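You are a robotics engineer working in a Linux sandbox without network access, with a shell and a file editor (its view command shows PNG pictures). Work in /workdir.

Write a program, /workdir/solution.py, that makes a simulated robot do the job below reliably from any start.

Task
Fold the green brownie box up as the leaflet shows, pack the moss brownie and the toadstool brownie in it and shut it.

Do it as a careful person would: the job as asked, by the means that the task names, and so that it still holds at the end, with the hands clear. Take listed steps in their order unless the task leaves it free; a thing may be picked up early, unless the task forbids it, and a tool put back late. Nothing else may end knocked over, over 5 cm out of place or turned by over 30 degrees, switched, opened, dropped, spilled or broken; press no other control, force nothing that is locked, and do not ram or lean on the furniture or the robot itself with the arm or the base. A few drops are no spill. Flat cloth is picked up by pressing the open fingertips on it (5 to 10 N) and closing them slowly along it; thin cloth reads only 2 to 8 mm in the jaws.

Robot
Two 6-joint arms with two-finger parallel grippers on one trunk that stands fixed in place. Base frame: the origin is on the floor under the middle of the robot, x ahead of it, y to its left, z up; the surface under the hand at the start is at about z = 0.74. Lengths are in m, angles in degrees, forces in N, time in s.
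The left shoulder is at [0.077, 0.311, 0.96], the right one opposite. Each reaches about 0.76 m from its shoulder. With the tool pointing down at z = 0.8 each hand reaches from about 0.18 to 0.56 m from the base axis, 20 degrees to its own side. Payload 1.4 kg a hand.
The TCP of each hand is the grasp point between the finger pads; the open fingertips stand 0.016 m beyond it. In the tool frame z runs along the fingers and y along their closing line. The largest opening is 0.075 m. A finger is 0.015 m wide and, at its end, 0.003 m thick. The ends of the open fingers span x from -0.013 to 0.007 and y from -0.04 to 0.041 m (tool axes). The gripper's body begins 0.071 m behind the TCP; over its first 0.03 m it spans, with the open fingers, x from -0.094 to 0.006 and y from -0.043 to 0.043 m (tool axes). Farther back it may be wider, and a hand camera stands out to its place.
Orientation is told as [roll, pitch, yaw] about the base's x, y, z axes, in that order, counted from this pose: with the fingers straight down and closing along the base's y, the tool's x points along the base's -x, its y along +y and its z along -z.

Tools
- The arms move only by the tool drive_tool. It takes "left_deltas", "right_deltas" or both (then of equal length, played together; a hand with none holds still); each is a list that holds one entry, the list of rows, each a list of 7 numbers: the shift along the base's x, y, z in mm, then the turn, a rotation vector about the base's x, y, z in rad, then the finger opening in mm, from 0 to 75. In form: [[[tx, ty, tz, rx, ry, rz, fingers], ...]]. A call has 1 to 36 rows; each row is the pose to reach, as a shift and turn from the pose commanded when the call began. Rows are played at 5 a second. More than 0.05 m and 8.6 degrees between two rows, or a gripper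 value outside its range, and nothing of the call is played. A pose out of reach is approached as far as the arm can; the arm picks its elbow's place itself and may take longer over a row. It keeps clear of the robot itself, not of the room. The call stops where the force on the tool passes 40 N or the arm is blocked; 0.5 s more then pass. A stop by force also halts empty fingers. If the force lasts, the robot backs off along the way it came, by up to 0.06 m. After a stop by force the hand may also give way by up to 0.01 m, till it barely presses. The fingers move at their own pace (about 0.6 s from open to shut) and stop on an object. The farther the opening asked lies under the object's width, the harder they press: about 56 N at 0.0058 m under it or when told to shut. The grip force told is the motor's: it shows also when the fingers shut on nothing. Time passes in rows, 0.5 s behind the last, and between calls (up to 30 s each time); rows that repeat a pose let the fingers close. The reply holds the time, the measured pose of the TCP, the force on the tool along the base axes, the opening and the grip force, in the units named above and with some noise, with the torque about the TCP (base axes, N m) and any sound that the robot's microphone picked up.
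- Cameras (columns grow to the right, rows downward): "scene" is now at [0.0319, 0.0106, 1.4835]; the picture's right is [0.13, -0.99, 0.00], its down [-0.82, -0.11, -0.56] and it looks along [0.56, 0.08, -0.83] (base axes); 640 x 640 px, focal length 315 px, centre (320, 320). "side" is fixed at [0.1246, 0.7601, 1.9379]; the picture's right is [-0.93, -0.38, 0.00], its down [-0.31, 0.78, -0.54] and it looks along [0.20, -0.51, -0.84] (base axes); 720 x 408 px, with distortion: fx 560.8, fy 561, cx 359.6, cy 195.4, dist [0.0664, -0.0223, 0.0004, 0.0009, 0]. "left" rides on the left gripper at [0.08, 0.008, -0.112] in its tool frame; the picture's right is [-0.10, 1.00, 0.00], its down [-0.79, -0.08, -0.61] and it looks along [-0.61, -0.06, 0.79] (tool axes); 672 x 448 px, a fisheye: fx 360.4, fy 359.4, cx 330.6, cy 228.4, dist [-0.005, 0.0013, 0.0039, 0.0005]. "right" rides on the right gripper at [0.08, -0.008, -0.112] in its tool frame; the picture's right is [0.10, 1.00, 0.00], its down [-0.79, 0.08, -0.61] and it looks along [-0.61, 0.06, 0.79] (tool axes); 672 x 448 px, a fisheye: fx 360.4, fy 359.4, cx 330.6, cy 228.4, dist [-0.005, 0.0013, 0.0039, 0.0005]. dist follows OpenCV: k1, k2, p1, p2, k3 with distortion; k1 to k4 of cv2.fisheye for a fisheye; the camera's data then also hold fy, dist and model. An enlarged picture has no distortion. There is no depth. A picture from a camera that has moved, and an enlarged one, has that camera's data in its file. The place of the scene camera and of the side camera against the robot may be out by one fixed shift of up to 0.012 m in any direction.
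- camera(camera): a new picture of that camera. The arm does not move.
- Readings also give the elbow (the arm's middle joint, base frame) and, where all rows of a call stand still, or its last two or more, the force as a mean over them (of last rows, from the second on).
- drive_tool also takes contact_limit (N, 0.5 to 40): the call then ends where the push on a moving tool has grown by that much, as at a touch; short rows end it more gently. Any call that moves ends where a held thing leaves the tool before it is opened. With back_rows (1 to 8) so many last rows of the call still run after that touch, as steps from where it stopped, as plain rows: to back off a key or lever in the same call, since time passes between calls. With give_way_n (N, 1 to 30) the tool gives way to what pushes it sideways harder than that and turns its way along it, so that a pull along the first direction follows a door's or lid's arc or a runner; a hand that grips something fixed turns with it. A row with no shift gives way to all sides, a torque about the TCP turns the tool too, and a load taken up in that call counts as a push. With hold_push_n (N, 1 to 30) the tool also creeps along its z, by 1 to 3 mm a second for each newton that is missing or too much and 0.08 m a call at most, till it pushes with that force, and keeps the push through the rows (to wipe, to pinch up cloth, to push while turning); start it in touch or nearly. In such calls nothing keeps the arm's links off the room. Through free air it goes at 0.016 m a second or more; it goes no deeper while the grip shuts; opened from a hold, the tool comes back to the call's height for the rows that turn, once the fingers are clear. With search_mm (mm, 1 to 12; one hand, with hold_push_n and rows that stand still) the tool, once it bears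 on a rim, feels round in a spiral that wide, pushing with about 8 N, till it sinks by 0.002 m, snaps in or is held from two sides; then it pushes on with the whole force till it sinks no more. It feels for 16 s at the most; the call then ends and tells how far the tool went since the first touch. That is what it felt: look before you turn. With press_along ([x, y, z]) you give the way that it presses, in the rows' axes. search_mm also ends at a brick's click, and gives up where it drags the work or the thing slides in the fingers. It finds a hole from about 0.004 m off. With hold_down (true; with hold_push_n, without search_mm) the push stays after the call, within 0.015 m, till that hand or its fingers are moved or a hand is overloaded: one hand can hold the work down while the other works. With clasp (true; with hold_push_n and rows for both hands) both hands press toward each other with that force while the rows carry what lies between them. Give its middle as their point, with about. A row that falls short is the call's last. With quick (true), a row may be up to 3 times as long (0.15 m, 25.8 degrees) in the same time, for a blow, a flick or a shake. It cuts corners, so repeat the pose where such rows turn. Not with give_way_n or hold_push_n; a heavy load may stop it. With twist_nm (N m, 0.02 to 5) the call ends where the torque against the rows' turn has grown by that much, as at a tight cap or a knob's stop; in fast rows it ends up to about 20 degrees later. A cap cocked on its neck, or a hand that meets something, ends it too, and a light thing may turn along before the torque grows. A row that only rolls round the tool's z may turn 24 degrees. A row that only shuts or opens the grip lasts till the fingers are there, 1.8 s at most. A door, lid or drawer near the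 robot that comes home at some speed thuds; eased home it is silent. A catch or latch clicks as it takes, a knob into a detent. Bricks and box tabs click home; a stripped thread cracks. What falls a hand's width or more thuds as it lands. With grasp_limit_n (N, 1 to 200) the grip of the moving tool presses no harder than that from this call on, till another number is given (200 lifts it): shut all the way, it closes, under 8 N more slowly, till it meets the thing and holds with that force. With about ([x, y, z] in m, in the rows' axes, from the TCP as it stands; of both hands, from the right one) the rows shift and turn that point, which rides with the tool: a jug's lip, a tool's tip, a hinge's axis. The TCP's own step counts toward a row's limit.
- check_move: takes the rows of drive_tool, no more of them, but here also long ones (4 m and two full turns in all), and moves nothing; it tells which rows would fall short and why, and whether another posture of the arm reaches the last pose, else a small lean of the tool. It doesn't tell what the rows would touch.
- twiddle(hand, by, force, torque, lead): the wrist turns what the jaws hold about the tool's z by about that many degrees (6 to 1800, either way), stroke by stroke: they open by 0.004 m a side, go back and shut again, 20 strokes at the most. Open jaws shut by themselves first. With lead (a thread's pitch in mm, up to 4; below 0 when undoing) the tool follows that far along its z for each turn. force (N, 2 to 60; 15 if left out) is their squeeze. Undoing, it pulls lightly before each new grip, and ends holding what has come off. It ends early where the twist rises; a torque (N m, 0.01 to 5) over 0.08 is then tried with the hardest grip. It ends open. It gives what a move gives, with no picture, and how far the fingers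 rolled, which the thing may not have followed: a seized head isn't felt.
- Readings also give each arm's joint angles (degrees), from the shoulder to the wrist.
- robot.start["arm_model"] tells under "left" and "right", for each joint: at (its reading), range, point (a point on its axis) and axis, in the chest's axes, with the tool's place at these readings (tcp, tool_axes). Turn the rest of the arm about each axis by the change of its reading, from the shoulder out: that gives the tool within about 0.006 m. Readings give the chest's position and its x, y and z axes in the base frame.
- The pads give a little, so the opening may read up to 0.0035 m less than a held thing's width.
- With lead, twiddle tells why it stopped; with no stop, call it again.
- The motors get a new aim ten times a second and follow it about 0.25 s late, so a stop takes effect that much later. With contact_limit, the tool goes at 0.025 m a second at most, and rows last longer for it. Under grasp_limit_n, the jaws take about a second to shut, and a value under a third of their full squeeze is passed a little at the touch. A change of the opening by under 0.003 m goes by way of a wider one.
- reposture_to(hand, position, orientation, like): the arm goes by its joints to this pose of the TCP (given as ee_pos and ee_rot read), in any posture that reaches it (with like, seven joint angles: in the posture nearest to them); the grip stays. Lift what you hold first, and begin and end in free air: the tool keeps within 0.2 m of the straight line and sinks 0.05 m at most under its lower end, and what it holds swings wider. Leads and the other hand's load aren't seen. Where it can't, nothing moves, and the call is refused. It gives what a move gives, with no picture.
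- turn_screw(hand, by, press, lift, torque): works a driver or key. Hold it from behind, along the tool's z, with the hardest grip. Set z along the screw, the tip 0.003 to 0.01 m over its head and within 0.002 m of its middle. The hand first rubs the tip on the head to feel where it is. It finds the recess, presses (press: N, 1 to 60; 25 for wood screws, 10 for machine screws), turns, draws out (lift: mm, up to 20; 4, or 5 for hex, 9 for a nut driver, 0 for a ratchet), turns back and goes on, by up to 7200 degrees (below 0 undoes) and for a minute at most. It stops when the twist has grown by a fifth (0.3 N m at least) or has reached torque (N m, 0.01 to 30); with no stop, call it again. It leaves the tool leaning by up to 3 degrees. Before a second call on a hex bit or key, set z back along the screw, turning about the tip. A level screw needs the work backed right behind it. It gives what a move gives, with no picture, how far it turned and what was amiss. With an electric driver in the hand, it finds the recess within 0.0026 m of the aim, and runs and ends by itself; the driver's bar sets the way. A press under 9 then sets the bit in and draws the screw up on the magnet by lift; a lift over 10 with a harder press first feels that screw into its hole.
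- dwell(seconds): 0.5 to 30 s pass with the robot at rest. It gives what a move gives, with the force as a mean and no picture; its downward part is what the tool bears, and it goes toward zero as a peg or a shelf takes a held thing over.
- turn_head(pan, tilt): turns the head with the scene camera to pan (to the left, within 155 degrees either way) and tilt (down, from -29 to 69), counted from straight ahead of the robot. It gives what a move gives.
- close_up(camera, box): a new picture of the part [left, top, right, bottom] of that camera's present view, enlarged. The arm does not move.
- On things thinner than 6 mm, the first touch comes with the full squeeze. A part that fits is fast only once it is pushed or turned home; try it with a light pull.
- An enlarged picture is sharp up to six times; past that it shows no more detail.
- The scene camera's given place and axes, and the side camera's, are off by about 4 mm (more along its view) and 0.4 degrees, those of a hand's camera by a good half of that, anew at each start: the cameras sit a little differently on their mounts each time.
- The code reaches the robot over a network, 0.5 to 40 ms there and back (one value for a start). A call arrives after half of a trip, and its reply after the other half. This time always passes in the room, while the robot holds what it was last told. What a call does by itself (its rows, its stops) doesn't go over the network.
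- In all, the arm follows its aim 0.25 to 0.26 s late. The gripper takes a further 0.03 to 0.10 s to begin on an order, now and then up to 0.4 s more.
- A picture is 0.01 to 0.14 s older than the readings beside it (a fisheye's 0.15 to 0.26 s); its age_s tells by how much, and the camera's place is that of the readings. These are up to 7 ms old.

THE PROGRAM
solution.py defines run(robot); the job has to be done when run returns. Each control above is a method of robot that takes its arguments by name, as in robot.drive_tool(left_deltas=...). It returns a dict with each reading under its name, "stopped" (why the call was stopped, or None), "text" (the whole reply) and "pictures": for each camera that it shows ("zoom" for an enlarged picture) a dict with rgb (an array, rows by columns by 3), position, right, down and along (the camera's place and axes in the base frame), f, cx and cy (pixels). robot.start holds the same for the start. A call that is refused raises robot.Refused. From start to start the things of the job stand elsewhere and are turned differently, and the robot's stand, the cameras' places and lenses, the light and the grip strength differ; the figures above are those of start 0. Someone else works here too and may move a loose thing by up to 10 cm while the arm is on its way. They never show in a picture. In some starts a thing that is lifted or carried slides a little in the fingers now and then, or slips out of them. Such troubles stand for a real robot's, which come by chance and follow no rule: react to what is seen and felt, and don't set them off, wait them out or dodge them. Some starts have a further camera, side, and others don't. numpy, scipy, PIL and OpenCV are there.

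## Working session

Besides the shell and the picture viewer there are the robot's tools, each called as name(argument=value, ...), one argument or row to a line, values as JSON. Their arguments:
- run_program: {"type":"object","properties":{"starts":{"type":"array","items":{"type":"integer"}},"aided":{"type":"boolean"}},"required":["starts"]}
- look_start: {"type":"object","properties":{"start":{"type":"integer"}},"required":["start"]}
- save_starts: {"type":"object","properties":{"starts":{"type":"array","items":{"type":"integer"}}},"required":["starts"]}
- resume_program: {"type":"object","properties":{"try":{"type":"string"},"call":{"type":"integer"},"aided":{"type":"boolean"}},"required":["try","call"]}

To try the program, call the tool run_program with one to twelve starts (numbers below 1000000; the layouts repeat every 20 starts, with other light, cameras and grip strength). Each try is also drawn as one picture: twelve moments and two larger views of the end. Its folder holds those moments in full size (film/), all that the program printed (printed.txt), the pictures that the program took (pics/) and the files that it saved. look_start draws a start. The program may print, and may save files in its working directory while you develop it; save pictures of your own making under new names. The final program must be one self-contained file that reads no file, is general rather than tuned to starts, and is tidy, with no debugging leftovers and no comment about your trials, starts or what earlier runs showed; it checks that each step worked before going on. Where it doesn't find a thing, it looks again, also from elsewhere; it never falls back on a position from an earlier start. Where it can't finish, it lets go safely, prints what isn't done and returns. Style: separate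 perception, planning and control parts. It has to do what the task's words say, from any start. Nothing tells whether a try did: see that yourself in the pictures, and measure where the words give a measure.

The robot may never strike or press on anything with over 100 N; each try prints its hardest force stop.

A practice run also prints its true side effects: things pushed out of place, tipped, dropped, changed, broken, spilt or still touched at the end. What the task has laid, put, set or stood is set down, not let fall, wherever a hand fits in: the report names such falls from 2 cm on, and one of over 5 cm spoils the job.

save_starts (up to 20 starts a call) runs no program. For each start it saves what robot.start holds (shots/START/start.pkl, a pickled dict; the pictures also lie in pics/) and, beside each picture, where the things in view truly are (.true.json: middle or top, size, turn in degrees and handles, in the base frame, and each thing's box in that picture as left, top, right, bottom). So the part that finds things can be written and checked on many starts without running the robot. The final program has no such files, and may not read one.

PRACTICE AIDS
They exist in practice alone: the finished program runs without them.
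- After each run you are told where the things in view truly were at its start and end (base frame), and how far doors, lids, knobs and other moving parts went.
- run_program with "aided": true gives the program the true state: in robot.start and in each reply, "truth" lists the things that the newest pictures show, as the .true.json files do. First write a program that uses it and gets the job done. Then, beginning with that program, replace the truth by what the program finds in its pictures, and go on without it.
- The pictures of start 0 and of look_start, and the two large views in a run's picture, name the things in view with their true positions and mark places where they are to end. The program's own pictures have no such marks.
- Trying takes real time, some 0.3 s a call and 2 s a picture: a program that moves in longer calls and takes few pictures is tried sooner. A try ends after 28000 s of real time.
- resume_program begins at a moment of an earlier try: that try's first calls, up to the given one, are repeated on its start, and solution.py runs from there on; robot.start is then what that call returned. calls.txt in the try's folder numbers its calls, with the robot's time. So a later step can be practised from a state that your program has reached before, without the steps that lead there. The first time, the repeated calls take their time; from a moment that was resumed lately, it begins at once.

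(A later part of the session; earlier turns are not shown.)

```bash
cd /workdir; sed -n 92,122p dev/src/b_perception.py; cat dev/src/c_planning.py dev/src/d_control.py
```

```text
    over_red, over_blue = np.moveaxis(view.hues, 2, 0)
    if name == "moss brownie":
        likeness = np.clip((over_blue - 0.28) / 0.2, 0, 1) * np.clip(1 - np.abs(over_red - 0.13) / 0.2, 0, 0.5) * 2
    else:
        dots = int(view.picture["f"] * 9 / np.linalg.norm(frame[:3, 3] - top)) | 1
        likeness = cv2.morphologyEx(np.clip((-over_red - 0.35) / 0.25, 0, 1) * (over_blue < 0.3), cv2.MORPH_CLOSE,
                                    cv2.getStructuringElement(cv2.MORPH_ELLIPSE, (dots, dots)))
    corners = np.array([(-1, -1), (1, -1), (1, 1), (-1, 1)]) * BROWNIE[:2] / 2
    shapes = {yaw: [corners @ turn(Z, yaw)[:2, :2].T] for yaw in yaws}
    return best_match(view, frame, likeness, np.asarray(top, float), reach, step, shapes)


def card_solids():
    """Per panel its bounding planes and which of them are green rather than a cut rim; points along all edges."""
    planes, green = np.zeros((len(PANELS), 10, 4)), np.ones((len(PANELS), 10), bool)
    planes[..., 3], edges = -1, []
    for k, (name, (_, _, _, outline)) in enumerate(PANELS.items()):
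        sides = ConvexHull(outline).equations
        creases = [(*way, offset) for n, (parent, way, offset, _) in PANELS.items() if parent and name in (n, parent)]
        planes[k, :2 + len(sides)] = [(0, 0, 1, -CARD), (0, 0, -1, 0), *np.insert(sides, 2, 0, axis=1)]
        green[k, 2:2 + len(sides)] = [any(np.allclose(side * [s, s, -s], c) for c in creases for s in (1, -1))
                                      for side in sides]
        for a, b in zip(np.array(outline), np.roll(outline, -1, 0)):
            length = np.linalg.norm(b - a)
            count = int(length / 4.5)
            edges += [(k, *(a + (b - a) * (i + 0.5) / count), z, *(b - a) / length, 0)
                      for i in range(count) for z in (0, CARD)]
    edges = np.array(edges)
    return planes, green, edges[:, 0].astype(int), edges[:, 1:4], edges[:, 4:]




# ====================================================== planning ======================================================
# Poses of the tool in the card's frame, unless a base is given.

BLANK_SPOTS = {"near side": on_table(408, -215, -6), "far side": on_table(372, -215, 0)}
TRAY_SPOT, TRAY_YAW, WING_YAW = (400, -110), -3, -35


class Step:
    """A pose to pass, with the jaws' opening and the force that the tool's point `at` is to put on the work."""

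    def __init__(self, T, gap=None, push=(0, 0, 0), at=TIP, rows=1):
        self.T, self.gap, self.push, self.at, self.rows = T, gap, np.asarray(push, float), np.asarray(at, float), rows

    def placed(self, base):
        return Step(base @ self.T, self.gap, base[:3, :3] @ self.push, self.at, self.rows)


def at(point, R, local=TIP):
    """The pose with orientation R that has the tool's point `local` at `point`."""
    return pose(R, np.asarray(point, float) - R @ np.asarray(local, float))


def pad_at(point, R, toward, gap):
    """Likewise for the tip of the finger that lies toward the given direction."""
    return at(point, R, TIP + np.sign(R[:, 1] @ toward) * gap / 2 * Y)


def aimed(azimuth, tilt, spin):
    """Fingers tilted from straight down toward an azimuth, and spun about their own axis."""
    return turn(Z, azimuth) @ turn(Y, -tilt) @ turn(Z, spin) @ TOOL_DOWN


def leaning(about_x, about_y, spin=0):
    return turn(Y, about_y) @ turn(X, about_x) @ turn(Z, spin) @ TOOL_DOWN


def tool_axes(across, along):
    return np.column_stack([across, np.cross(along, across), along])


def lifted(T, height):
    return shift(0, 0, height) @ T


def backed(T, distance):
    return T @ shift(0, 0, -distance)


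def between(states, step=6):
    """States filled in between the given ones, without the first."""
    return np.vstack([np.linspace(a, b, int(np.abs(np.subtract(b, a)).max() / step) + 2)[1:]
                      for a, b in zip(states, states[1:])])


def comfortable(hand, T):
    """Whether the arm reaches this pose with room to spare and clear of the robot's platform."""
    points = np.vstack(arm_solids(hand, T, 75)[:11])
    return joint_margin(hand, T) > 6 and (points - PLATFORM.max(0))[:, ::2].max(1).min() > 30


def parked(hand):
    return at([270, 430 if hand == "left" else -450, 920], TOOL_DOWN)


def tray_at(yaw, tilt):
    """The tray at its work spot, tipped forward over its front edge."""
    return on_table(*TRAY_SPOT, yaw) @ about([0, HALF + CARD / 2, 0], X, -tilt)


def blank_presser(base, goal):
    """Both open fingertips on the blank, where the right arm can follow it to the goal."""
    midway = blend(base, goal, 0.5)
    options = []
    for tilt in (0, 10, 20, 30):
        for point in ((0, -30, CARD), (45, -30, CARD), (-25, -100, CARD), (25, -100, CARD)):
            azimuth = bearing(apply(midway, point) - SHOULDER["right"]) - bearing(midway[:3, 0])
            options.append(at(point, aimed(azimuth, tilt, 0)))
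    return max(options, key=lambda T: sum(comfortable("right", lifted(B @ T, z)) for B in (base, goal) for z in (0, 40)))


def side_pinch(name, height):
    """Open jaws astride a flat side, the outer tip on the table; gives the pose and that tip in the tool's frame."""
    outward = PANELS[name][1][0]
    R = turn(Z, 90 - 90 * outward) @ turn(Y, 5) @ turn(Z, 90 * outward) @ TOOL_DOWN
    outer = TIP + np.sign(R[0, 1] * outward) * 37.5 * Y
    return at([outward * (HALF + WALL + 5), -25, height], R, outer), outer


SIDE_PUSHER = {"far side": "right", "near side": "left"}
BASE_HOLD = {"left": at([-25, 25, CARD], aimed(-60, 36, -90)), "right": at([22, -28, CARD], leaning(25, 4, 90))}
WALL_HOLD = at([10, 183, CARD], aimed(-85, 40, 90))


def side_pusher(name, angle, radius=50, force=0):
    """One finger's pad behind a side that stands at this angle."""
    outward, (c, s) = PANELS[name][1][0], unit(angle)
    if name == "far side":
        R, y = leaning(20, 10, 90), -25
    else:
        R, y = leaning(-35, np.interp(angle, [20, 110], [-12, -30]), -90), 28
    gap = np.interp(angle, [30, 90], [75, 28])
    T = pad_at([outward * (HALF + radius * c), y, radius * s + 2.5], R, outward * X, gap)
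    return Step(T, gap, force * np.array([-outward * s, 0, c]))


def ear_grip(name, side_angle, ear_angle, depth=20, facing=None):
    """Jaws over an ear's upper edge, turned as for the ear's angle `facing` if that is given."""
    side, (_, end) = PANELS[name][:2]
    outward = PANELS[side][1][0]
    flat = at([outward * (132.5 - depth), end * 110, CARD / 2], tool_axes(outward * end * Y, -outward * X))
    T, turned = (panel_poses(np.eye(4), {side: side_angle, name: angle})[name] @ flat
                 for angle in (ear_angle, ear_angle if facing is None else facing))
    return at(apply(T, TIP), turned[:3, :3])


def side_grip(depth):
    """Jaws over the upper edge of the near side, which stands upright."""
    return at([-HALF, -25, WALL + CARD / 2 - depth], leaning(25, 0, 90))


def wall_roller(wall, roll, lean, gap=0, x=10, force=0):
    """A fingertip behind the inner wall: `wall` is the front wall's angle, `roll` that of the two creases above it."""
    heading = wall + roll
    crease = np.array([HALF, CARD / 2]) + WALL * unit(wall) + 6.6 * unit(wall + roll / 2)
    point = crease + 61 * unit(heading) - 19 * unit(max(heading, 103 - lean)) + 4 * unit(heading - 90)
    return Step(pad_at([x, *point], leaning(-lean, -25), -Y, gap), gap, [0, *force * unit(heading + 90)])


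WALL_ROLL = [(90, 50, 45, 45), (91, 70, 41, 60), (91, 90, 35, 62), (91, 105, 30, 57), (91, 120, 24, 51),
             (91, 135, 18, 44), (91, 150, 12, 34)]


def wall_grip(height, y=68.3):
    """Jaws astride the rolled front wall."""
    return at([-10, y, height], leaning(0, -18))


def wing_grip(name, angles):
    """Jaws on a wing's free end."""
    outward, (c, s) = PANELS[name][1][0], unit(-3 if name == "far wing" else 8)
    R = tool_axes(-np.array([outward * c, s, 0]), np.array([-outward * s, c, 0]))
    return panel_poses(np.eye(4), angles)[name] @ at([outward * 111, -236, CARD / 2], R)


def flap_grip(angles):
    c, s = unit(20)
    return panel_poses(np.eye(4), angles)["flap"] @ at([0, -294.5, CARD / 2], tool_axes([-c, s, 0], [s, c, 0]))


def brownie_grip(brownie, tilt, roll=0):
    """Jaws on a brownie's long sides, leaning toward its +y end."""
    return brownie @ at([0, 10, 7], leaning(-tilt, roll, -90))


def brownie_pick(brownie):
    """The brownie's pose with +y toward the left shoulder, and the least tilt and roll with which the arm reaches."""
    if brownie[:3, 1] @ (SHOULDER["left"] - brownie[:3, 3]) < 0:
        brownie = brownie @ pose(turn(Z, 180))
    for _, tilt, roll in sorted((t + 4 * abs(r), t, r) for t in range(18, 48, 2) for r in range(-15, 16, 3)):
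        if all(joint_margin("left", lifted(brownie_grip(brownie, tilt, roll), z)) > 6 for z in (0, 40)):
            return brownie, tilt, roll
    raise Stumble("the brownie is out of reach")


BERTHS = {"moss brownie": shift(-29, -7, CARD) @ pose(turn(Y, 3)),
          "toadstool brownie": shift(30, -7, CARD) @ pose(turn(Y, -6))}


def upper_tip_at(y, z, slope, way, gap, x, lean=-10):
    """Fingers one above the other, pointing along way * y and down by `slope`."""
    return at([x, y, z], turn(X, way * (90 - slope)) @ turn(Y, lean) @ TOOL_DOWN, TIP + way * gap / 2 * Y)


def lid_pusher(wall, lid, slope, gap, off, force=0):
    """The upper fingertip behind the lid; the lower one ends up behind the back wall."""
    outward = unit(270 - wall - lid)
    point = np.array([-HALF, CARD / 2]) + WALL * unit(180 - wall) + 40 * unit(180 - wall - lid) + off * outward
    return Step(upper_tip_at(*point, slope, 1, gap, 15), gap, [0, *-force * outward], rows=4)


LID_RAISE = [(60, 8, 25, 36, 4.5), (80, 18, 30, 46, 4.5), (90, 30, 35, 52, 4), (90, 45, 41, 52, 3), (90, 59, 45, 52, 2)]


def fence(y):
    """Shut fingers before the front wall."""
    return upper_tip_at(y, 35, 25, -1, 0, 0)


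def flap_pusher(y, z, force=0):
    """The upper fingertip on the flap; pushed home, the lower one meets the front wall."""
    return Step(upper_tip_at(y, z, 22, -1, 50, 0), 50, force * np.array([0, -1, -0.2]), rows=3 if force else 1)


FLAP_TUCK = [(70, 118, 1), (62, 107, 4), (54, 100, 7), (54, 88, 7), (54, 74, 7)]


def lid_presser(z):
    return upper_tip_at(40, z, 60, -1, 0, 0, -15)


def joint_path(hand, poses):
    """Poses that lead from each of the given ones to the next by the joints."""
    path = []
    for A, B in zip(poses, poses[1:]):
        first, last = inverse_kinematics(hand, A), inverse_kinematics(hand, B)
        count = int(max(*np.divide(apart(A, B), [35, 7]), np.abs(last - first).max() / 8)) + 1
        path += [tool_pose(hand, q) for q in np.linspace(first, last, count + 1)[1:]]
    return path


def route(hand, start, goal, height, gap):
    """Steps that rise to the height over the table, cross by the joints and come down to the goal."""
    def raised(T, level):
        return leaned_within_reach(hand, lifted(T, max(0, level - apply(T, TIP)[2])))

    def column(T):
        return [raised(T, z) for z in np.arange(TABLE + height, apply(T, TIP)[2] + 5, -30)[::-1]]

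    up, down = column(start), column(goal)[::-1] + [goal]
    across = [raised(T, TABLE + height) for T in joint_path(hand, [(up or [start])[-1], down[0]])[:-1]]
    return [Step(T) for T in up] + [Step(T, gap) for T in across + down]


# ====================================================== control =======================================================

class Arms:
    """Drives the soft arms to true poses: makes up for their errors, their friction and their give under load."""
    STIFFNESS = np.radians([70.0, 70.0, 70.0, 25.0, 10.0, 10.0])  # N m for a degree of lag
    DEAD_BAND = np.array([0.35, 1.2, 1.0, 0.9, 0.8, 0.7])         # lag with which a joint comes to rest
    MOST_LAG, MOST_OFFSET = 9.0, 105.0                            # beyond these the robot takes the arm for blocked

    def __init__(self, robot, belief):
        self.robot, self.belief, self.reading = robot, belief, robot.start
        self.aim = {h: self.read(h) for h in HANDS}
        self.opening = {h: self.gap(h) for h in HANDS}
        self.push = {h: np.zeros(3) for h in HANDS}
        self.band = {h: {1: self.DEAD_BAND.copy(), -1: -self.DEAD_BAND} for h in HANDS}
        self.heard, self.carrying = "", False

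    def call(self, name, **arguments):
        try:
            reply = getattr(self.robot, name)(**arguments)
        except self.robot.Refused as refusal:
            raise Stumble(f"{name} was refused: {refusal}") from refusal
        if "left_ee_pos" in reply:
            self.reading = reply
        self.heard += str(reply.get("heard", ""))
        return reply

    def wait(self, seconds):
        self.call("dwell", seconds=seconds)

    def read(self, hand):
        R = Rotation.from_euler("xyz", self.reading[hand + "_ee_rot"], degrees=True).as_matrix() @ TOOL_DOWN
        return pose(R, 1000 * np.array(self.reading[hand + "_ee_pos"]))

    def joints(self, hand):
        return inverse_kinematics(hand, self.read(hand))

    def pose(self, hand):
        return tool_pose(hand, self.joints(hand) + self.belief.joint_errors(hand))

    def gap(self, hand):
        return 1000 * self.reading[hand + "_finger_gap"]

    def force(self, hand):
        return np.array(self.reading[hand + "_contact_force"])

    def tip_moment(self, hand):
        return np.array(self.reading[hand + "_moment"]) - np.cross(self.read(hand)[:3, :3] @ TIP, self.force(hand)) / 1000

    def loaded(self, hand):
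        return np.linalg.norm(self.push[hand]) > 5

    def move(self, pace=30.0, spin=6.0, free=True, **paths):
        """Plays each hand's steps, at most `pace` mm and `spin` degrees a row; `free` says that it touches nothing."""
        planned = {h: self._rows(h, steps, pace, spin) for h, steps in paths.items()}
        before = {h: self.joints(h) for h in paths}
        self._play({h: rows + rows[-1:] for h, (rows, _) in planned.items()})
        for h, (_, way) in planned.items():
            if free and not self.push[h].any():
                self._learn_friction(h, way, before[h])

    def reach(self, hand, T, gap=None, tolerance=2.0):
        """Moves through free air, and again while the fingertips are off by more than the tolerance."""
        for _ in range(3):
            self.move(**{hand: [Step(T, gap)]})
            if np.linalg.norm(apply(self.pose(hand), TIP) - apply(T, TIP)) < tolerance:
                return

    def travel(self, height, **goals):
        """goals: hand -> (pose, opening)."""
        self.move(46, 8.2, **{h: route(h, self.pose(h), T, height, gap) for h, (T, gap) in goals.items()})

    def swing(self, hand, poses, gap=None):
        self.move(46, 8.2, **{hand: [Step(T, gap) for T in joint_path(hand, [self.pose(hand), *poses])]})

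    def press(self, hand, force, rows=4):
        """Presses straight down from where the hand is; with no force it takes the load off."""
        self.move(free=False, **{hand: [Step(self.pose(hand), push=-force * Z, rows=rows)]})

    def nudge(self, hand, axis, degrees):
        """Turns the aim about the fingertips, whatever the load."""
        self._play({hand: [(about(apply(self.aim[hand], TIP), axis, degrees) @ self.aim[hand], self.opening[hand])]})

    def jaws(self, hand, gap, limit=None, rows=3):
        self._play({hand: [(self.aim[hand], gap)] * rows}, **({"grasp_limit_n": limit} if limit else {}))
        return self.gap(hand)

    def _rows(self, hand, steps, pace, spin):
        """The aims for the steps, and the way that each joint goes last."""
        T, gap, push, rest = self.pose(hand), self.opening[hand], self.push[hand], self.joints(hand)
        low, high = self.band[hand][-1], self.band[hand][1]
        lead = np.clip(inverse_kinematics(hand, self.aim[hand]) - rest, low, high) * (not push.any())
        rows, way = [], np.zeros(6)
        for step in steps:
            count = int(np.ceil(max(step.rows, *np.divide(apart(T, step.T), [pace, spin]))))
            end_gap = gap if step.gap is None else step.gap
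            for s in np.arange(1, count + 1) / count:
                here = blend(T, step.T, s)
                q = inverse_kinematics(hand, here) - self.belief.joint_errors(hand)
                moves = np.abs(q - rest) > 0.12
                way = np.where(moves, np.sign(q - rest), way)
                lead = np.where(moves, np.where(q > rest, high, low), lead)
                rest = np.where(moves, q, rest)
                lag = joint_torques(hand, q, push + (step.push - push) * s, apply(here, step.at)) / self.STIFFNESS
                offset = apart(here, tool_pose(hand, q + lag))[0]
                lag /= max(1.0, abs(lag[1]) / self.MOST_LAG, offset / self.MOST_OFFSET)
                rows.append((tool_pose(hand, q + lead + lag), gap + (end_gap - gap) * s))
            T, gap, push = step.T, end_gap, step.push
        self.push[hand] = push
        return rows, way

    def _learn_friction(self, hand, way, before):
        q = self.joints(hand)
        lag = inverse_kinematics(hand, self.aim[hand]) - q
        for j in np.flatnonzero(way):
            side = int(way[j])
            band = self.band[hand][side]
            if abs(q[j] - before[j]) > 0.12 or side * lag[j] > side * band[j]:
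                band[j] += 0.6 * (side * np.clip(side * lag[j], 0, 2.2 * self.DEAD_BAND[j]) - band[j])

    def _play(self, rows, **options):
        timeline = []
        for k in range(max(map(len, rows.values()))):
            timeline += self._bridged({h: r[min(k, len(r) - 1)] for h, r in rows.items()}, timeline and timeline[-1])
        while timeline:
            chunk, timeline = timeline[:36], timeline[36:]
            wanted = {h: (self.aim[h], self.opening[h]) for h in HANDS}
            deltas = {h + "_deltas": [[self._delta(h, *row[h]) for row in chunk]] for h in chunk[0]}
            reply = self.call("drive_tool", **deltas, **options)
            cut = reply["stopped"] or next((f"{key}: {reply[key]}" for key in reply if "out of reach" in key), None)
            for h in chunk[0]:
                self.aim[h], self.opening[h] = chunk[-1][h]
            if not cut:
                continue
            self.aim = {h: self.read(h) for h in HANDS}
            row = re.search(r"row (\d+)", cut)
            if self.carrying or not row or "held thing left" not in cut:
                self.push = {h: np.zeros(3) for h in HANDS}
                self.opening.update({h: self.gap(h) for h in chunk[0] if self.opening[h] > self.gap(h)})
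                raise Stumble(cut)
            rest = [{**wanted, **later} for later in chunk[int(row.group(1)) - 1:] + timeline]
            timeline = self._bridged(rest[0]) + rest[1:]

    def _bridged(self, row, start=None):
        """The row, cut up into as many as the robot takes."""
        start = start or {h: (self.aim[h], self.opening[h]) for h in row}
        spans = np.array([apart(start[h][0], row[h][0]) for h in row])
        parts = int(np.ceil(max(1, (spans / [48.0, 8.3]).max())))
        return [{h: (blend(start[h][0], row[h][0], i / parts), row[h][1]) for h in row} for i in range(1, parts + 1)]

    def _delta(self, hand, T, gap):
        A = self.aim[hand]
        return [float(n) for n in (*T[:3, 3] - A[:3, 3], *rotvec(T[:3, :3] @ A[:3, :3].T), np.clip(gap, 0, 75))]
```

```bash
cd /workdir; cat dev/src/e_job.py
```

```text
# ====================================================== the job =======================================================

class Job:
    EARS = ("near front ear", "far front ear", "far back ear", "near back ear")
    FRONT = ("front wall", "wall top", "inner wall")
    LID = ("back wall", "lid", "flap", "near wing", "far wing")

    def __init__(self, robot):
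        self.belief = Belief()
        self.arms = Arms(robot, self.belief)
        self.eyes = Eyes(self.arms, self.belief)
        self.pinning = set()    # hands that press the card onto the table
        self.tray_grip = None   # the left hand's pose in the card's frame while it holds the tray
        self.clicked, self.packed = False, set()

    def stages(self):
        """What is to be done, in order: its name, its test, the step that does it, and the creases that this moves."""
        def folded(name, least):
            return lambda: self.angle(name) >= least

        sides = [("near side", "far side"), ("far side", "near side")]
        return [
            ("find the blank", lambda: self.belief.base is not None, self.survey, ()),
            *[(f"loosen the {n}", folded(n, 6.5), partial(self.loosen_side, n), (n,)) for n in sides[0]],
            *[(f"fold the {n} up", folded(n, 86), partial(self.fold_side, n), (n, *ears_of(n))) for n in sides[1]],
            *[(f"fold the {n} in", folded(n, 80), partial(self.fold_ear, n), (n, PANELS[n][0])) for n in self.EARS],
            ("roll the front wall over", lambda: self.angle(*self.FRONT) > 225, self.roll_wall, self.FRONT),
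            ("click its tabs home", lambda: self.clicked, self.click_wall, self.FRONT[1:]),
            *[(f"fold the {n} up", folded(n, 88), partial(self.fold_wing, n), self.LID) for n in self.LID[:2:-1]],
            ("fold the flap up", folded("flap", 45), self.fold_flap, self.LID),
            *[(f"pack the {n}", partial(self.packed.__contains__, n), partial(self.pack, n), ()) for n in BERTHS],
            ("shut the lid", lambda: self.angle("back wall", "lid") > 173, self.shut_lid, self.LID[:3])]

    def run(self, tries=5):
        stages = self.stages()
        for k, (name, done, step, creases) in enumerate(stages):
            for _ in range(tries):
                if not done():
                    self.attempt(name, step, creases)
            if not done():
                self.clear_off()
                print("Not done: " + "; ".join(stage[0] for stage in stages[k:]) + ".")
                return
        print("The box is folded, packed and shut.")

    def attempt(self, name, step, creases):
        try:
            step()
        except Stumble as trouble:
            print(f"Trying to {name}: {trouble}")
            self.recover(creases)

    # ------------------------------------------------- common moves -------------------------------------------------

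    def angle(self, *names):
        return sum(self.belief.angles[name] for name in names)

    def move(self, pace=30.0, spin=6.0, free=True, **paths):
        """As Arms.move, with the steps in the card's frame."""
        self.arms.move(pace, spin, free, **{h: [step.placed(self.belief.base) for step in path]
                                            for h, path in paths.items()})

    def approach(self, hand, plan, gap, height=110, also=()):
        """Goes to the pose plan() by the card and looks; follows if the card proves to be elsewhere."""
        for _ in range(3):
            goal = self.belief.base @ plan()
            self.arms.travel(height, **{hand: (goal, gap)})
            self.eyes.look(hand, *also)
            if apart(goal, self.belief.base @ plan())[0] < 20:
                return
        raise Stumble("the card keeps shifting")

    def rise(self, hand, height, gap=None):
        T = self.arms.pose(hand)
        self.arms.move(free=False, **{hand: [Step(T, rows=4 if self.arms.loaded(hand) else 1),
                                             Step(leaned_within_reach(hand, lifted(T, height)), gap)]})
        self.pinning.discard(hand)

    def pin(self, hand, T, gap=0, force=18):
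        """Presses the card onto the table with the fingertips."""
        self.approach(hand, lambda: lifted(T, 25), gap, 130)
        self.arms.reach(hand, self.belief.base @ lifted(T, 8), tolerance=3)
        self.move(free=False, **{hand: [Step(lifted(T, -4), rows=3)]})
        self.arms.press(hand, force, 8)
        self.pinning.add(hand)
        self.belief.stir(3, 1)

    def grasp(self, hand, limit, widths=(0.8, 6)):
        if not widths[0] < self.arms.jaws(hand, 0, limit) < widths[1]:
            raise Stumble(f"the {hand} jaws closed to {self.arms.gap(hand):.1f} mm")

    def park(self, *hands):
        self.arms.travel(170, **{h: (parked(h), 75) for h in hands})

    def clear_off(self):
        """Sets down and lets go of whatever is held and takes both hands away."""
        def let_go(hand):
            self.arms.press(hand, 0)
            self.arms.jaws(hand, max(self.arms.gap(hand) + 15, 25))
            self.arms.move(free=False, **{hand: [Step(leaned_within_reach(hand, backed(self.arms.pose(hand), 55)))]})

        self.arms.carrying, self.pinning = False, set()
        moves = [partial(let_go, "right"), partial(let_go, "left"), partial(self.park, "right"),
                 partial(self.park, "left")]
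        if self.tray_grip is not None:
            moves.insert(1, partial(self.move_tray, (bearing(self.belief.base[:3, 0]), 0)))
        for move in moves:
            with suppress(Stumble):
                move()
        self.tray_grip = None

    def recover(self, creases):
        self.clear_off()
        if self.belief.base is not None:
            self.belief.stir(15, 6)
            self.belief.loosen(creases, 20)
            with suppress(Stumble):
                self.eyes.look("scene")

    def survey(self):
        self.park(*HANDS)
        try:
            self.eyes.find_card()
        except Stumble:
            self.belief.base = None
            raise

    # --------------------------------------------------- the tray ---------------------------------------------------

    def drag_blank(self, goal):
        """Drags the flat blank under two fingertips to where the hands can work on it."""
        for _ in range(8):
            distance, angle = apart(self.belief.base, goal)
            if distance < 12 and angle < 3:
                return
            stage = blend(self.belief.base, goal, min(1, 40 / (angle + 1e-6)))
            self.pin("right", blank_presser(self.belief.base, stage), 75, 12)
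            grip = inv(self.belief.base) @ self.arms.pose("right")
            aim = end = stage @ grip
            way = (end - self.arms.pose("right"))[:3, 3] * [1, 1, 0]
            push = 6 * way / np.linalg.norm(way) - 12 * Z
            self.arms.move(15, right=[Step(self.arms.pose("right"), push=push), Step(aim, push=push)])
            for _ in range(5):
                here = self.arms.pose("right")
                short, unturned = (end - here)[:3, 3] * [1, 1, 0], np.degrees(rotvec((end @ inv(here))[:3, :3])[2])
                if np.linalg.norm(short) < 5 and abs(unturned) < 1.5:
                    break
                aim = twist(np.r_[short, 0, 0, unturned], aim[:3, 3]) @ aim
                self.arms.move(15, right=[Step(aim, push=push, rows=2)])
            self.belief.put(flattened(self.arms.pose("right") @ inv(grip)), 8, 3)
            self.rise("right", 50)
            self.eyes.look("scene", "right")
        raise Stumble("the blank doesn't follow")

    def loosen_side(self, name):
        """Pinches a flat side between its rim and the base and rolls it, so that it stays a little off the table."""
        self.drag_blank(BLANK_SPOTS[name])
        self.approach("right", lambda: side_pinch(name, 25)[0], 75, 100)
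        base, (down, outer) = self.belief.base, side_pinch(name, 1)
        axis = -PANELS[name][1][0] * base[:3, 1]
        self.arms.reach("right", base @ lifted(down, 8))
        self.move(right=[Step(lifted(down, 1)), Step(down, push=-20 * Z, at=outer, rows=6)])
        moments = []
        for _ in range(25):  # roll on the outer tip till the inner one bears as well
            moments.append(self.arms.tip_moment("right") @ axis)
            if moments[-1] < max(moments) - 0.03 * self.arms.force("right")[2]:
                break
            self.arms.nudge("right", axis, 0.6)
        gap = self.arms.jaws("right", WALL - 12, 20, rows=1)
        T, inner = self.arms.pose("right"), outer * [1, -gap / 75, 1]
        self.arms.move(spin=8, right=[Step(about(apply(T, inner), axis, roll) @ T, push=-17 * Z, at=inner)
                                      for roll in np.linspace(0, 33, 9)[1:]])
        self.arms.jaws("right", 75)
        self.rise("right", 60)
        self.belief.stir(7, 2)
        self.belief.expect({name: 8}, 5)
        self.eyes.look("scene", "right")

    def fold_side(self, name, bend=154):
        """One hand holds the base down; a finger of the other bends the side over till it will stay upright."""
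        hand, ears, first = SIDE_PUSHER[name], ears_of(name), max(0, self.angle(name) - 25)
        self.approach(hand, lambda: lifted(side_pusher(name, first, 50 if first else 76).T, 25), 75, 130)
        self.pin(OTHER[hand], BASE_HOLD[OTHER[hand]])
        self.eyes.look(hand)
        if first:
            entry = [side_pusher(name, first)]
        else:
            self.arms.reach(hand, self.belief.base @ lifted(side_pusher(name, 0, 74).T, 6))
            self.arms.reach(hand, self.belief.base @ side_pusher(name, 1, 73).T)
            entry = [side_pusher(name, 4, 45)]
        aim = bend - 4
        self.move(8, free=False, **{hand: entry + [side_pusher(name, a, force=4) for a in np.linspace(first + 10, aim, 15)]})
        self.belief.expect({name: aim - 8}, 9)
        for _ in range(3):
            self.belief.stir(3, 1, 0.6)
            self.belief.expect(dict.fromkeys(ears, min(0, 2.8 * (136 - self.angle(name)))), 18)
            self.eyes.look(hand, "scene")
            short = bend - self.angle(name)
            if short < 2 or aim >= 175:
                break
            aim = min(175, aim + 0.8 * short)
            self.move(free=False, **{hand: [side_pusher(name, aim, force=5)] * 2})
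            self.belief.expect({name: self.angle(name) + 0.6 * short}, 1 + 0.4 * short)
        self.arms.wait(14)
        way_back = [side_pusher(name, a, 54) for a in np.linspace(aim, 82, 6)]
        self.move(15, free=False, **{hand: way_back + [Step(lifted(way_back[-1].T, 50), 50)]})
        self.belief.expect({name: lasting_fold(self.angle(name))}, 4)
        self.belief.expect({ear: -lasting_fold(-self.angle(ear)) for ear in ears}, 8)
        self.rise(OTHER[hand], 110)
        self.belief.stir(4, 1.5)
        self.eyes.look(hand, "scene")

    def fold_ear(self, name, bend=152):
        """The left hand holds the blank down; the right takes the ear from above and turns it on its crease."""
        side = PANELS[name][0]
        if "left" not in self.pinning:
            self.approach("right", lambda: at([0, -60, 130], leaning(0, -10)), 44, 130)
            self.pin("left", WALL_HOLD)

        def facing():
            return max(self.angle(name), 0 if name == "far front ear" else -12)

        def grip(depth):
            return ear_grip(name, self.angle(side), self.angle(name), depth, facing())

        self.approach("right", lambda: grip(-15), 44)
        self.move(right=[Step(grip(20))])
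        self.grasp("right", 30)
        first, lean = facing(), self.angle(side)
        self.move(spin=8, free=False, right=[Step(ear_grip(name, np.interp(a, [first, first + 30], [lean, 87]), a))
                                             for a in np.linspace(first, bend, 22)])
        self.arms.wait(8)
        self.move(spin=8, free=False, right=[Step(ear_grip(name, np.interp(a, [90, 120], [89, 87]), a))
                                             for a in np.linspace(bend, 90, 9)[1:]])
        self.arms.jaws("right", 24, rows=2)
        self.move(right=[Step(ear_grip(name, 89, 90, -30))])
        self.belief.stir(2.5, 1, 0.5)
        self.belief.expect({name: 88}, 6)
        self.belief.expect({side: 88}, 3)
        self.eyes.look("right")

    def roll_wall(self):
        """The right hand holds the tray by its near side; a left finger raises the front wall and rolls it over."""
        if "left" in self.pinning:
            self.rise("left", 40)
        first, roll = max(14, self.angle("front wall") - 12), max(2, self.angle(*self.FRONT[1:]))
        under = wall_roller(first, roll, 45, x=-30)
        self.approach("right", lambda: side_grip(-15), 36)
        self.approach("left", lambda: shift(0, 35, 15) @ under.T, 0, 60 if first < 15 else 150)
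        self.move(right=[Step(side_grip(28))])
        self.grasp("right", 200)
        grip = inv(self.belief.base) @ self.arms.pose("right")
        tipped = about([0, -HALF, 0], X, 10 if first < 15 else 0) @ grip
        self.move(free=False, right=[Step(tipped, rows=4)], left=[Step(shift(0, 32, 0) @ under.T, rows=4)])
        self.move(12, left=[under])
        self.move(free=False, right=[Step(grip, rows=3), Step(grip, push=-10 * Z, rows=4)])
        self.move(14, free=False, left=[wall_roller(a, max(roll, 0.2 * a), 45, x=a / 3 - 30, force=2)
                                        for a in np.linspace(first, 86, 12)])
        stages = [blend(self.belief.base, tray_at(TRAY_YAW, 0), s) for s in np.linspace(0, 1, 12)]
        self.arms.move(free=False, right=[Step(B @ grip, push=-3 * Z) for B in stages],
                       left=[wall_roller(86, max(roll, 17), 45, x=0, force=2).placed(B) for B in stages])
        self.arms.press("right", 10)
        self.belief.put(flattened(self.arms.pose("right") @ inv(grip)), 5, 2.5, 0.7)
        self.belief.expect({"front wall": 85, "wall top": max(roll, 12) / 2, "inner wall": max(roll, 12) / 2}, 7)
        self.belief.loosen(("near side", *self.EARS[:2]), 3)
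        self.eyes.look("scene", "left", "right")
        self.move(7, 4, False, left=[wall_roller(*state, force=4) for state in WALL_ROLL])
        self.belief.stir(3, 1.5, 0.7)
        self.belief.expect({"front wall": 90, "near side": 90, "far side": 90, **dict.fromkeys(self.EARS[:2], 90)}, 1.5)
        self.belief.expect({"wall top": 90, "inner wall": 62}, 10)
        self.eyes.look("left", "scene")
        if self.angle(*self.FRONT) < 225:
            raise Stumble("the inner wall didn't go over the ears")
        self.move(free=False, left=[Step(wall_grip(30), 24, rows=4)])
        self.arms.press("right", 0, 3)
        self.arms.jaws("right", 24, rows=2)
        self.move(right=[Step(side_grip(-40))])
        self.belief.stir(4, 2, 0.6)

    def click_wall(self):
        """Squeezes the rolled wall low down, presses on it and eases the grip, so that the tabs drop into the slots."""
        if apart(self.arms.pose("left"), self.belief.base @ wall_grip(30))[0] > 25:
            self.approach("left", lambda: wall_grip(80, 66), 44)
        else:
            self.park("right")
            self.eyes.look("left")
        self.move(free=False, left=[Step(wall_grip(30, 66), 44, rows=3), Step(wall_grip(12, 66), rows=4),
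                                    Step(wall_grip(12), 34, rows=3)])
        self.arms.heard = ""
        self.grasp("left", 200, (3, 16))
        self.move(free=False, left=[Step(wall_grip(12), rows=4)])
        self.arms.press("left", 12)
        for limit in (20, 8):
            self.arms.jaws("left", 0, limit, rows=4)
        if "click" not in self.arms.heard:
            self.arms.press("left", 22)
        self.arms.press("left", 0, 3)
        self.arms.move(free=False, left=[Step(self.arms.pose("left"), 30, rows=4)])
        self.move(left=[Step(wall_grip(78), 36)])
        self.belief.stir(5, 2)
        self.belief.expect({"wall top": 84, "inner wall": 95 if "click" in self.arms.heard else 75}, 10)
        self.eyes.look("left", "scene")
        self.clicked = "click" in self.arms.heard or self.angle(*self.FRONT[1:]) > 176

    # ---------------------------------------------------- the lid ---------------------------------------------------

    def take_tray(self):
        if self.tray_grip is None:
            if apart(self.arms.pose("left"), self.belief.base @ wall_grip(78))[0] > 25:
                self.approach("left", lambda: wall_grip(78), 36)
            self.move(left=[Step(wall_grip(22))])
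            self.grasp("left", 25, (5, 14))
            self.belief.stir(3, 1.5)
            self.eyes.look("left")
            self.tray_grip = inv(self.belief.base) @ self.arms.pose("left")

    def tray_step(self, yaw, tilt):
        return Step(tray_at(yaw, tilt) @ self.tray_grip, push=-4 * Z)

    def move_tray(self, *places):
        """Takes the held tray through these (yaw, tilt)."""
        self.arms.move(spin=5, free=False, left=[self.tray_step(*place) for place in places])
        self.note_tray(places[-1][1])

    def note_tray(self, tilt):
        if self.arms.gap("left") < 3:
            self.tray_grip = None
            raise Stumble("the tray slipped out of the left hand")
        base = self.arms.pose("left") @ inv(self.tray_grip)
        self.belief.put(base if tilt else flattened(base), 4, 2, 2.5 if tilt else 0.5)

    def take_lid_part(self, grip, gap):
        """Takes a wing or the flap, at the pose grip(), from behind the lid with the right hand."""
        self.eyes.look("scene", "left")
        self.arms.swing("right", [backed(self.belief.base @ grip(), 70)], gap)
        self.eyes.look("right")
        self.arms.reach("right", backed(self.belief.base @ grip(), 35), tolerance=4)
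        self.move(15, right=[Step(grip())])
        self.grasp("right", 200)

    def leave_lid_part(self):
        self.arms.jaws("right", 30, rows=2)
        self.arms.move(right=[Step(backed(self.arms.pose("right"), 55))])
        self.eyes.look("scene", "right")
        self.arms.move(right=[Step(backed(self.arms.pose("right"), 30))])

    def fold_wing(self, name, bend=159):
        """With the tray tipped forward the lid hangs in the air, and the right hand can take a wing and turn it."""
        def lead(*states):  # each is the tray's tilt and the angles of back wall, lid and wing
            states = between(states)
            grips = [tray_at(WING_YAW, tilt) @ wing_grip(name, {"back wall": wall, "lid": lid, name: wing})
                     for tilt, wall, lid, wing in states]
            self.arms.move(45, 9, False, left=[self.tray_step(WING_YAW, tilt) for tilt in states[:, 0]],
                           right=[Step(T) for T in grips])

        self.take_tray()
        flat = self.angle("back wall") < 25
        tilt = 45 if flat else 15
        ahead = backed(tray_at(WING_YAW, tilt) @ wing_grip(name, self.belief.angles), 85)
        self.arms.swing("right", [ahead], 50)
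        if flat:
            self.move_tray((-5, 0), (-5, 20), (-12, 35), (-25, 45), (WING_YAW, 45))
        else:
            self.move_tray((WING_YAW, tilt))
        self.belief.loosen(("back wall", "lid"), 2)
        self.take_lid_part(lambda: wing_grip(name, self.belief.angles), 50)
        state = (tilt, self.angle("back wall"), self.angle("lid"), self.angle(name))
        if flat:
            lead(state, (0, 60, 4, 10), (0, 101, -11, 10))
            self.arms.wait(6)
            state = (0, 101, -11, 10)
        if name == "far wing":
            bent, end = (0, 68, 4, bend), (15, 48, 2, 93)
            lead(state, (0, 68, 4, max(80, state[3])), bent)
        else:
            bent, end = (*state[:3], bend), (*state[:3], 93)
            lead(state, bent)
        self.arms.wait(12)
        lead(bent, end)
        self.note_tray(end[0])
        self.belief.expect({name: 93, "back wall": 40 if flat else self.angle("back wall")}, 6)
        self.belief.loosen(("lid", "flap"), 3)
        self.leave_lid_part()

    def fold_flap(self, bend=100):
        """Folds the flap only part of the way: its spring is what will hold the lid shut."""
        def lead(*states):
            self.move(spin=8, free=False, right=[Step(flap_grip(dict(zip(self.LID, s)))) for s in between(states)])

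        self.take_tray()
        self.move_tray((bearing(self.belief.base[:3, 0]), 0), (TRAY_YAW, 0))
        self.belief.loosen(("back wall", "lid"), 2)
        self.take_lid_part(lambda: flap_grip(self.belief.angles), 60)
        wall, lid, flap = (self.angle(name) for name in self.LID[:3])
        lead((wall, lid, flap), (wall + 4, lid - 4, bend))
        self.arms.wait(6)
        lead((wall + 4, lid - 4, bend), (wall, lid, 56))
        self.note_tray(0)
        self.belief.expect({"flap": 56}, 6)
        self.belief.loosen(("back wall", "lid"), 2)
        self.leave_lid_part()

    # ---------------------------------------------- packing and shutting --------------------------------------------

    def release_tray(self):
        if self.tray_grip is not None:
            self.arms.press("left", 0, 3)
            self.arms.jaws("left", 30, rows=2)
            self.tray_grip = None
            self.move(left=[Step(wall_grip(85))])
            self.belief.stir(4, 2)

    def pack(self, name):
        self.release_tray()
        self.park(*HANDS)
        self.arms.wait(0.5)
        self.eyes.look("scene")
        brownie = self.eyes.find_brownie(name)
        if not self.lies_well(brownie):
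            self.carry(name, brownie)
            self.park("left")
            self.belief.stir(3, 1.5)
            self.eyes.look("scene")
            brownie = self.eyes.find_brownie(name)
        if self.lies_well(brownie):
            self.packed.add(name)

    def lies_well(self, brownie):
        """Whether it lies in the tray and leaves room for the wings and the flap."""
        corners = apply(inv(self.belief.base) @ brownie, block((-0.5, 0.5), (-0.5, 0.5), (0,)) * BROWNIE)
        return np.abs(corners[:, 0]).max() < 63 and -HALF < corners[:, 1].min() and corners[:, 1].max() < 50

    def carry(self, name, brownie):
        opening = 60 if in_tray(self.belief.base, brownie) else 72
        for _ in range(3):
            brownie, tilt, roll = brownie_pick(brownie)
            self.arms.travel(110, left=(lifted(brownie_grip(brownie, tilt, roll), 40), opening))
            self.arms.wait(0.5)
            expected, brownie = brownie, self.eyes.measure_brownie(self.eyes.view("left"), name, brownie, 110)
            if brownie is None:
                raise Stumble(f"the {name} isn't under the hand")
            distance, angle = apart(expected, brownie)
            if distance < 15 and angle < 10:
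                break
        grip = brownie_grip(brownie, tilt, roll)
        self.arms.reach("left", lifted(grip, 20))
        self.arms.move(free=False, left=[Step(grip, rows=3)])
        self.grasp("left", 7, (35, 54))
        berth = brownie_grip(BERTHS[name], tilt, roll)
        self.arms.carrying = True
        self.arms.travel(92, left=(self.belief.base @ lifted(berth, 75), None))
        self.eyes.look("left")
        if self.arms.gap("left") < 30:
            raise Stumble(f"the {name} slipped out of the hand")
        self.arms.reach("left", self.belief.base @ lifted(berth, 26))
        self.move(free=False, left=[Step(lifted(berth, 0.5), rows=4)])
        self.arms.carrying = False
        self.arms.jaws("left", 56)
        self.move(15, left=[Step(lifted(berth, 30)), Step(lifted(berth, 80))])

    def shut_lid(self):
        """The right hand swings the lid forward against the left, which then tucks the flap in and presses."""
        self.approach("left", lambda: fence(92), 0)
        self.move(left=[Step(fence(74.5))])
        behind = lid_pusher(min(50, self.angle("back wall") + self.angle("lid") / 3), 0, 20, 30, 22).T
        way = [upper_tip_at(-260, 220, 70, 1, 30, 15), upper_tip_at(-250, 100, 35, 1, 30, 15), behind]
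        self.arms.swing("right", [self.belief.base @ T for T in way], 30)
        self.move(free=False, right=[lid_pusher(*state, force=2) for state in LID_RAISE])
        self.move(left=[Step(fence(115)), flap_pusher(115, 150)])
        self.belief.stir(5, 3, 0.5)
        self.belief.expect({"back wall": 89}, 3)
        self.belief.expect({"lid": 58}, 8)
        self.eyes.look("scene", "left", "right")
        if self.angle("back wall", "lid") < 135:
            raise Stumble("the wings didn't go in")
        self.move(left=[flap_pusher(70, 150)])
        self.move(free=False, left=[flap_pusher(*state) for state in FLAP_TUCK])
        self.move(free=False, left=[Step(flap_pusher(95, 76).T, rows=4)])
        self.belief.stir(4, 2, 0.5)
        self.belief.expect({"back wall": 87}, 3)
        self.belief.expect({"lid": 73, "flap": 90}, 12)
        self.eyes.look("left", "scene")
        if self.angle("flap") < 85:
            raise Stumble("the flap didn't go in")
        self.move(left=[Step(flap_pusher(95, 150).T, 0), Step(lid_presser(125))])
        self.move(free=False, left=[Step(lid_presser(66), rows=10), Step(lid_presser(66), push=-14 * Z, rows=5)])
        self.arms.move(free=False, right=[Step(backed(self.arms.pose("right"), 60))])
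        self.arms.wait(15)
        self.rise("left", 55)
        self.park(*HANDS)
        self.arms.wait(3)
        self.belief.stir(4, 2)
        self.belief.expect({"back wall": 89, "lid": 88, "flap": 91}, 4)
        self.eyes.look("scene")


def run(robot):
    Job(robot).run()
```

```bash
cd /workdir; cat dev/dry.py dev/v2.py dev/dbg.py dev/mont.py; ls dev
```

```text
# kinematic dry run: perfect arm, belief follows expectations; reports margins, hand gaps, platform and card clearance per stage
import off
from v2 import *
class Fake:
    class Refused(Exception): pass
    def __init__(s,st):
        r=pickle.load(open(f'{D}/../shots/{st}/start.pkl','rb')); s.T={h:rpose(r,h) for h in HANDS}; s.g={h:75 for h in HANDS}; s.t=0; s.start=s.rep(); s.rows=[]; s.shut=2
    def rep(s):
        r={'stopped':None,'heard':'click'}
        for h in HANDS:
            r[h+'_ee_pos']=s.T[h][:3,3]/1000; r[h+'_ee_rot']=Rotation.from_matrix(s.T[h][:3,:3]@TOOL_DOWN).as_euler('xyz',degrees=True); r[h+'_finger_gap']=s.g[h]/1000; r[h+'_contact_force']=[0,0,-1]; r[h+'_moment']=[0,0,0]
        return r
    def dwell(s,seconds): s.t+=seconds; return s.rep()
    def drive_tool(s,**k):
        A=dict(s.T); ds={h:k[h+'_deltas'][0] for h in HANDS if h+'_deltas' in k}
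        for i in range(len(next(iter(ds.values())))):
            for h,d in ds.items():
                s.T[h]=pose(Rotation.from_rotvec(d[i][3:6]).as_matrix()@A[h][:3,:3],A[h][:3,3]+d[i][:3]); s.g[h]=d[i][6] or WID.get(stage[0][:4],2)*(h=='left' or stage[0][:4] not in WID)+2*(h=='right' and stage[0][:4] in WID)
            f=sys._getframe(); ls=[]
            while f:
                if f.f_code.co_filename.endswith('e_job.py'): ls.append(f.f_lineno)
                f=f.f_back
            s.rows.append((dict(s.T),dict(s.g),list(ds),ls[-3] if len(ls)>2 else 0,job.belief.base,job.belief.angles)); s.t+=.2
        s.t+=.5; return s.rep()
WID={'clic':9,'wing':9,'flap':9,'pack':45}; stage=['']
Arms.STIFFNESS=Arms.STIFFNESS*1e4; Arms.DEAD_BAND=Arms.DEAD_BAND*0
st=int(sys.argv[1]); T=truth(st); robot=Fake(st); job=Job(robot); t=T['green brownie box']; placed=set()
def brown(n):
    if n in placed: return job.belief.base@pose(p=BERTHS[n][:3,3])
    return pose(turn(Z,T[n]['yaw']),np.array(T[n]['centre'])*1000-[0,0,10])
job.eyes.find_card=lambda:job.belief.put(on_table(*np.array(t['centre'][:2])*1000,t['yaw']-180),1,1)
job.eyes.look=lambda *c:robot.dwell(1.5); job.eyes.find_brownie=brown; job.eyes.view=lambda c:None; job.eyes.measure_brownie=lambda v,n,near,r:near
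c0=job.carry; job.carry=lambda n,b:(c0(n,b),placed.add(n))
only=sys.argv[2].split(',') if len(sys.argv)>2 else ['']
for name,done,step,cr in job.stages():
    stage[0]='wing' if 'wing' in name else 'flap' if 'flap' in name else name; robot.rows=[]
    for i in range(2):
        if not done(): step()
    if any(o in name for o in only):
        R=robot.rows[::2]; w=lambda f:'%.0f@%d'%min((f(r),r[3]) for r in R)
        def cg(r,ign):
            if r[4] is None: return 99
            return min([99]+[v for h in r[2] for k,v in off.box_gaps(r[0][h],r[1][h],r[4],r[5],skip=40).items() if k in ign])
        print(f'{name:28s} t{robot.t:4.0f} done={done()} joint',w(lambda r:min(joint_margin(h,r[0][h]) for h in r[2])),'hands',w(lambda r:off.hands_gap(r[0]['left'],r[1]['left'],r[0]['right'],r[1]['right'])),'body',w(lambda r:min(off.body_gap(h,r[0][h]) for h in r[2])),'card',w(lambda r:cg(r,PANELS)),'table',w(lambda r:cg(r,['table'])))
    if name.startswith(only[-1]) and only[-1]: break
import os, pickle, glob, time, json, sys
from PIL import Image
D=os.path.dirname(os.path.abspath(__file__))
for f in sorted(glob.glob(D+'/src/*.py')): exec(compile(open(f).read(),f,'exec'))
def fm(v,n=0): return '('+' '.join(f'%.{n}f'%x for x in v)+')'
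def sheet(ims,cols,w):
    ims=[cv2.resize(I,(w,w*I.shape[0]//I.shape[1]),interpolation=cv2.INTER_AREA) for I in ims]; h=max(I.shape[0] for I in ims)
    M=np.zeros((h*((len(ims)+cols-1)//cols),w*cols,3),np.uint8)
    for k,I in enumerate(ims): M[k//cols*h:k//cols*h+I.shape[0],k%cols*w:k%cols*w+w]=I
    cv2.imwrite('/workdir/tmp/m.png',M[...,::-1])
def rpose(r,h): return pose(Rotation.from_euler("xyz",r[h+"_ee_rot"],degrees=True).as_matrix()@TOOL_DOWN,1000*np.array(r[h+"_ee_pos"]))
def truth(s):
    T={}
    for f in glob.glob(f'{D}/../shots/{s}/pics/*.true.json'):
        j=json.load(open(f)); j=j['things'] if isinstance(j,dict) else j
        for t in j: T[t['name']]=t
    return T


def fm(v,n=0): return '('+' '.join(f'%.{n}f'%x for x in v)+')'
def tr(r):
    t=r.get('truth',[])
    return t['things'] if isinstance(t,dict) else t
def short(r):
    o=[]
    for t in tr(r):
        if t['name']=='green brownie box': o.insert(0,f"box{fm(np.array(t['centre'])*1000)}y{(t['yaw'])%360-180:.0f}t{t['tilt']}")
        elif t['name'].startswith('green') and abs(t.get('now',0))>0.7: o.append(''.join(w[0] for w in t['name'].split()[3:])+f"={t['now']:.0f}")
    return ' '.join(o)
def true_box(r):
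    for t in tr(r):
        if t['name']=='green brownie box': return pose(turn(UP,t['yaw']-180),[t['centre'][0]*1000,t['centre'][1]*1000,740])
def true_tilted(r):
    for t in tr(r):
        if t['name']=='green brownie box':
            R=turn(UP,t['yaw']-180)@turn([1,0,0],-t['tilt']); return pose(R,np.array(t['centre'])*1000-R[:,2]*1.5)
def grip(az,tilt,spin): return turn(UP,az)@turn([0,1,0],-tilt)@turn(UP,spin)@TOOL_DOWN
def at(P,R,local=TIP): return pose(R,np.array(P,float)-R@np.array(local,float))
class Spy:
    def __init__(s,a): s.a=a; s.cam={}
    def zoom(s,P,half=60,cam='side'):
        if cam not in s.cam: s.cam[cam]=s.a.call('camera',camera=cam)['pictures'][cam]
        p=s.cam[cam]; d=np.array(P)/1000-p['position']; z=d@p['along']
        u,v=p['cx']+p['f']*(d@p['right'])/z, p['cy']+p['f']*(d@p['down'])/z; H,W=p['rgb'].shape[:2]
        u=int(np.clip(u,half,W-half)); v=int(np.clip(v,half,H-half))
        return s.a.call('close_up',camera=cam,box=[u-half,v-half,u+half,v+half])
import sys,glob,numpy as np
from PIL import Image, ImageDraw
# mont.py run pattern cols size [first last]
run,pat,cols,size=sys.argv[1],sys.argv[2],int(sys.argv[3]),int(sys.argv[4])
d=sorted(glob.glob(f'runs/{run}*'))[-1] if run!='last' else sorted(glob.glob('runs/*'))[-1]
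fs=sorted(sum([glob.glob(f'{d}/pics/*{p}*.png') for p in pat.split(',')],[]))
if len(sys.argv)>5: fs=[f for f in fs if int(sys.argv[5])<=int(f.split('/')[-1].split('_')[0])<=int(sys.argv[6])]
ims=[]
for f in fs:
    I=Image.open(f).convert('RGB'); a=np.array(I).astype(float); a=255*np.clip(a/np.percentile(a,99),0,1)**0.8
    I=Image.fromarray(a.astype(np.uint8)); I=I.resize((size,size*I.height//I.width),Image.LANCZOS)
    ImageDraw.Draw(I).text((3,3),f.split('/')[-1][:-4],fill='red'); ims.append(I)
h=max(i.height for i in ims)
M=Image.new('RGB',(cols*size,h*((len(ims)+cols-1)//cols)))
for k,I in enumerate(ims): M.paste(I,(k%cols*size,k//cols*h))
M.save('tmp/m.png'); print(d,len(ims))
box.py
core.py
ctl.py
dbg.py
dry.py
e1.py
e10.py
e11.py
e12.py
e13.py
e14.py
e15.py
e16.py
e17.py
e18.py
e19.py
e2.py
e20.py
e21.py
e22.py
e3.py
e4.py
e5.py
e6.py
e7.py
e8.py
e9.py
head.py
kin.py
lab.py
lib0.py
lid.py
lid46.py
mk.sh
mont.py
off.py
old
s1.py
s2.py
s3.py
s4.py
s5.py
see.py
src
t1.py
t2.py
t3.py
t4.py
t5.py
t6.py
util.py
v2.py
vis.py
```

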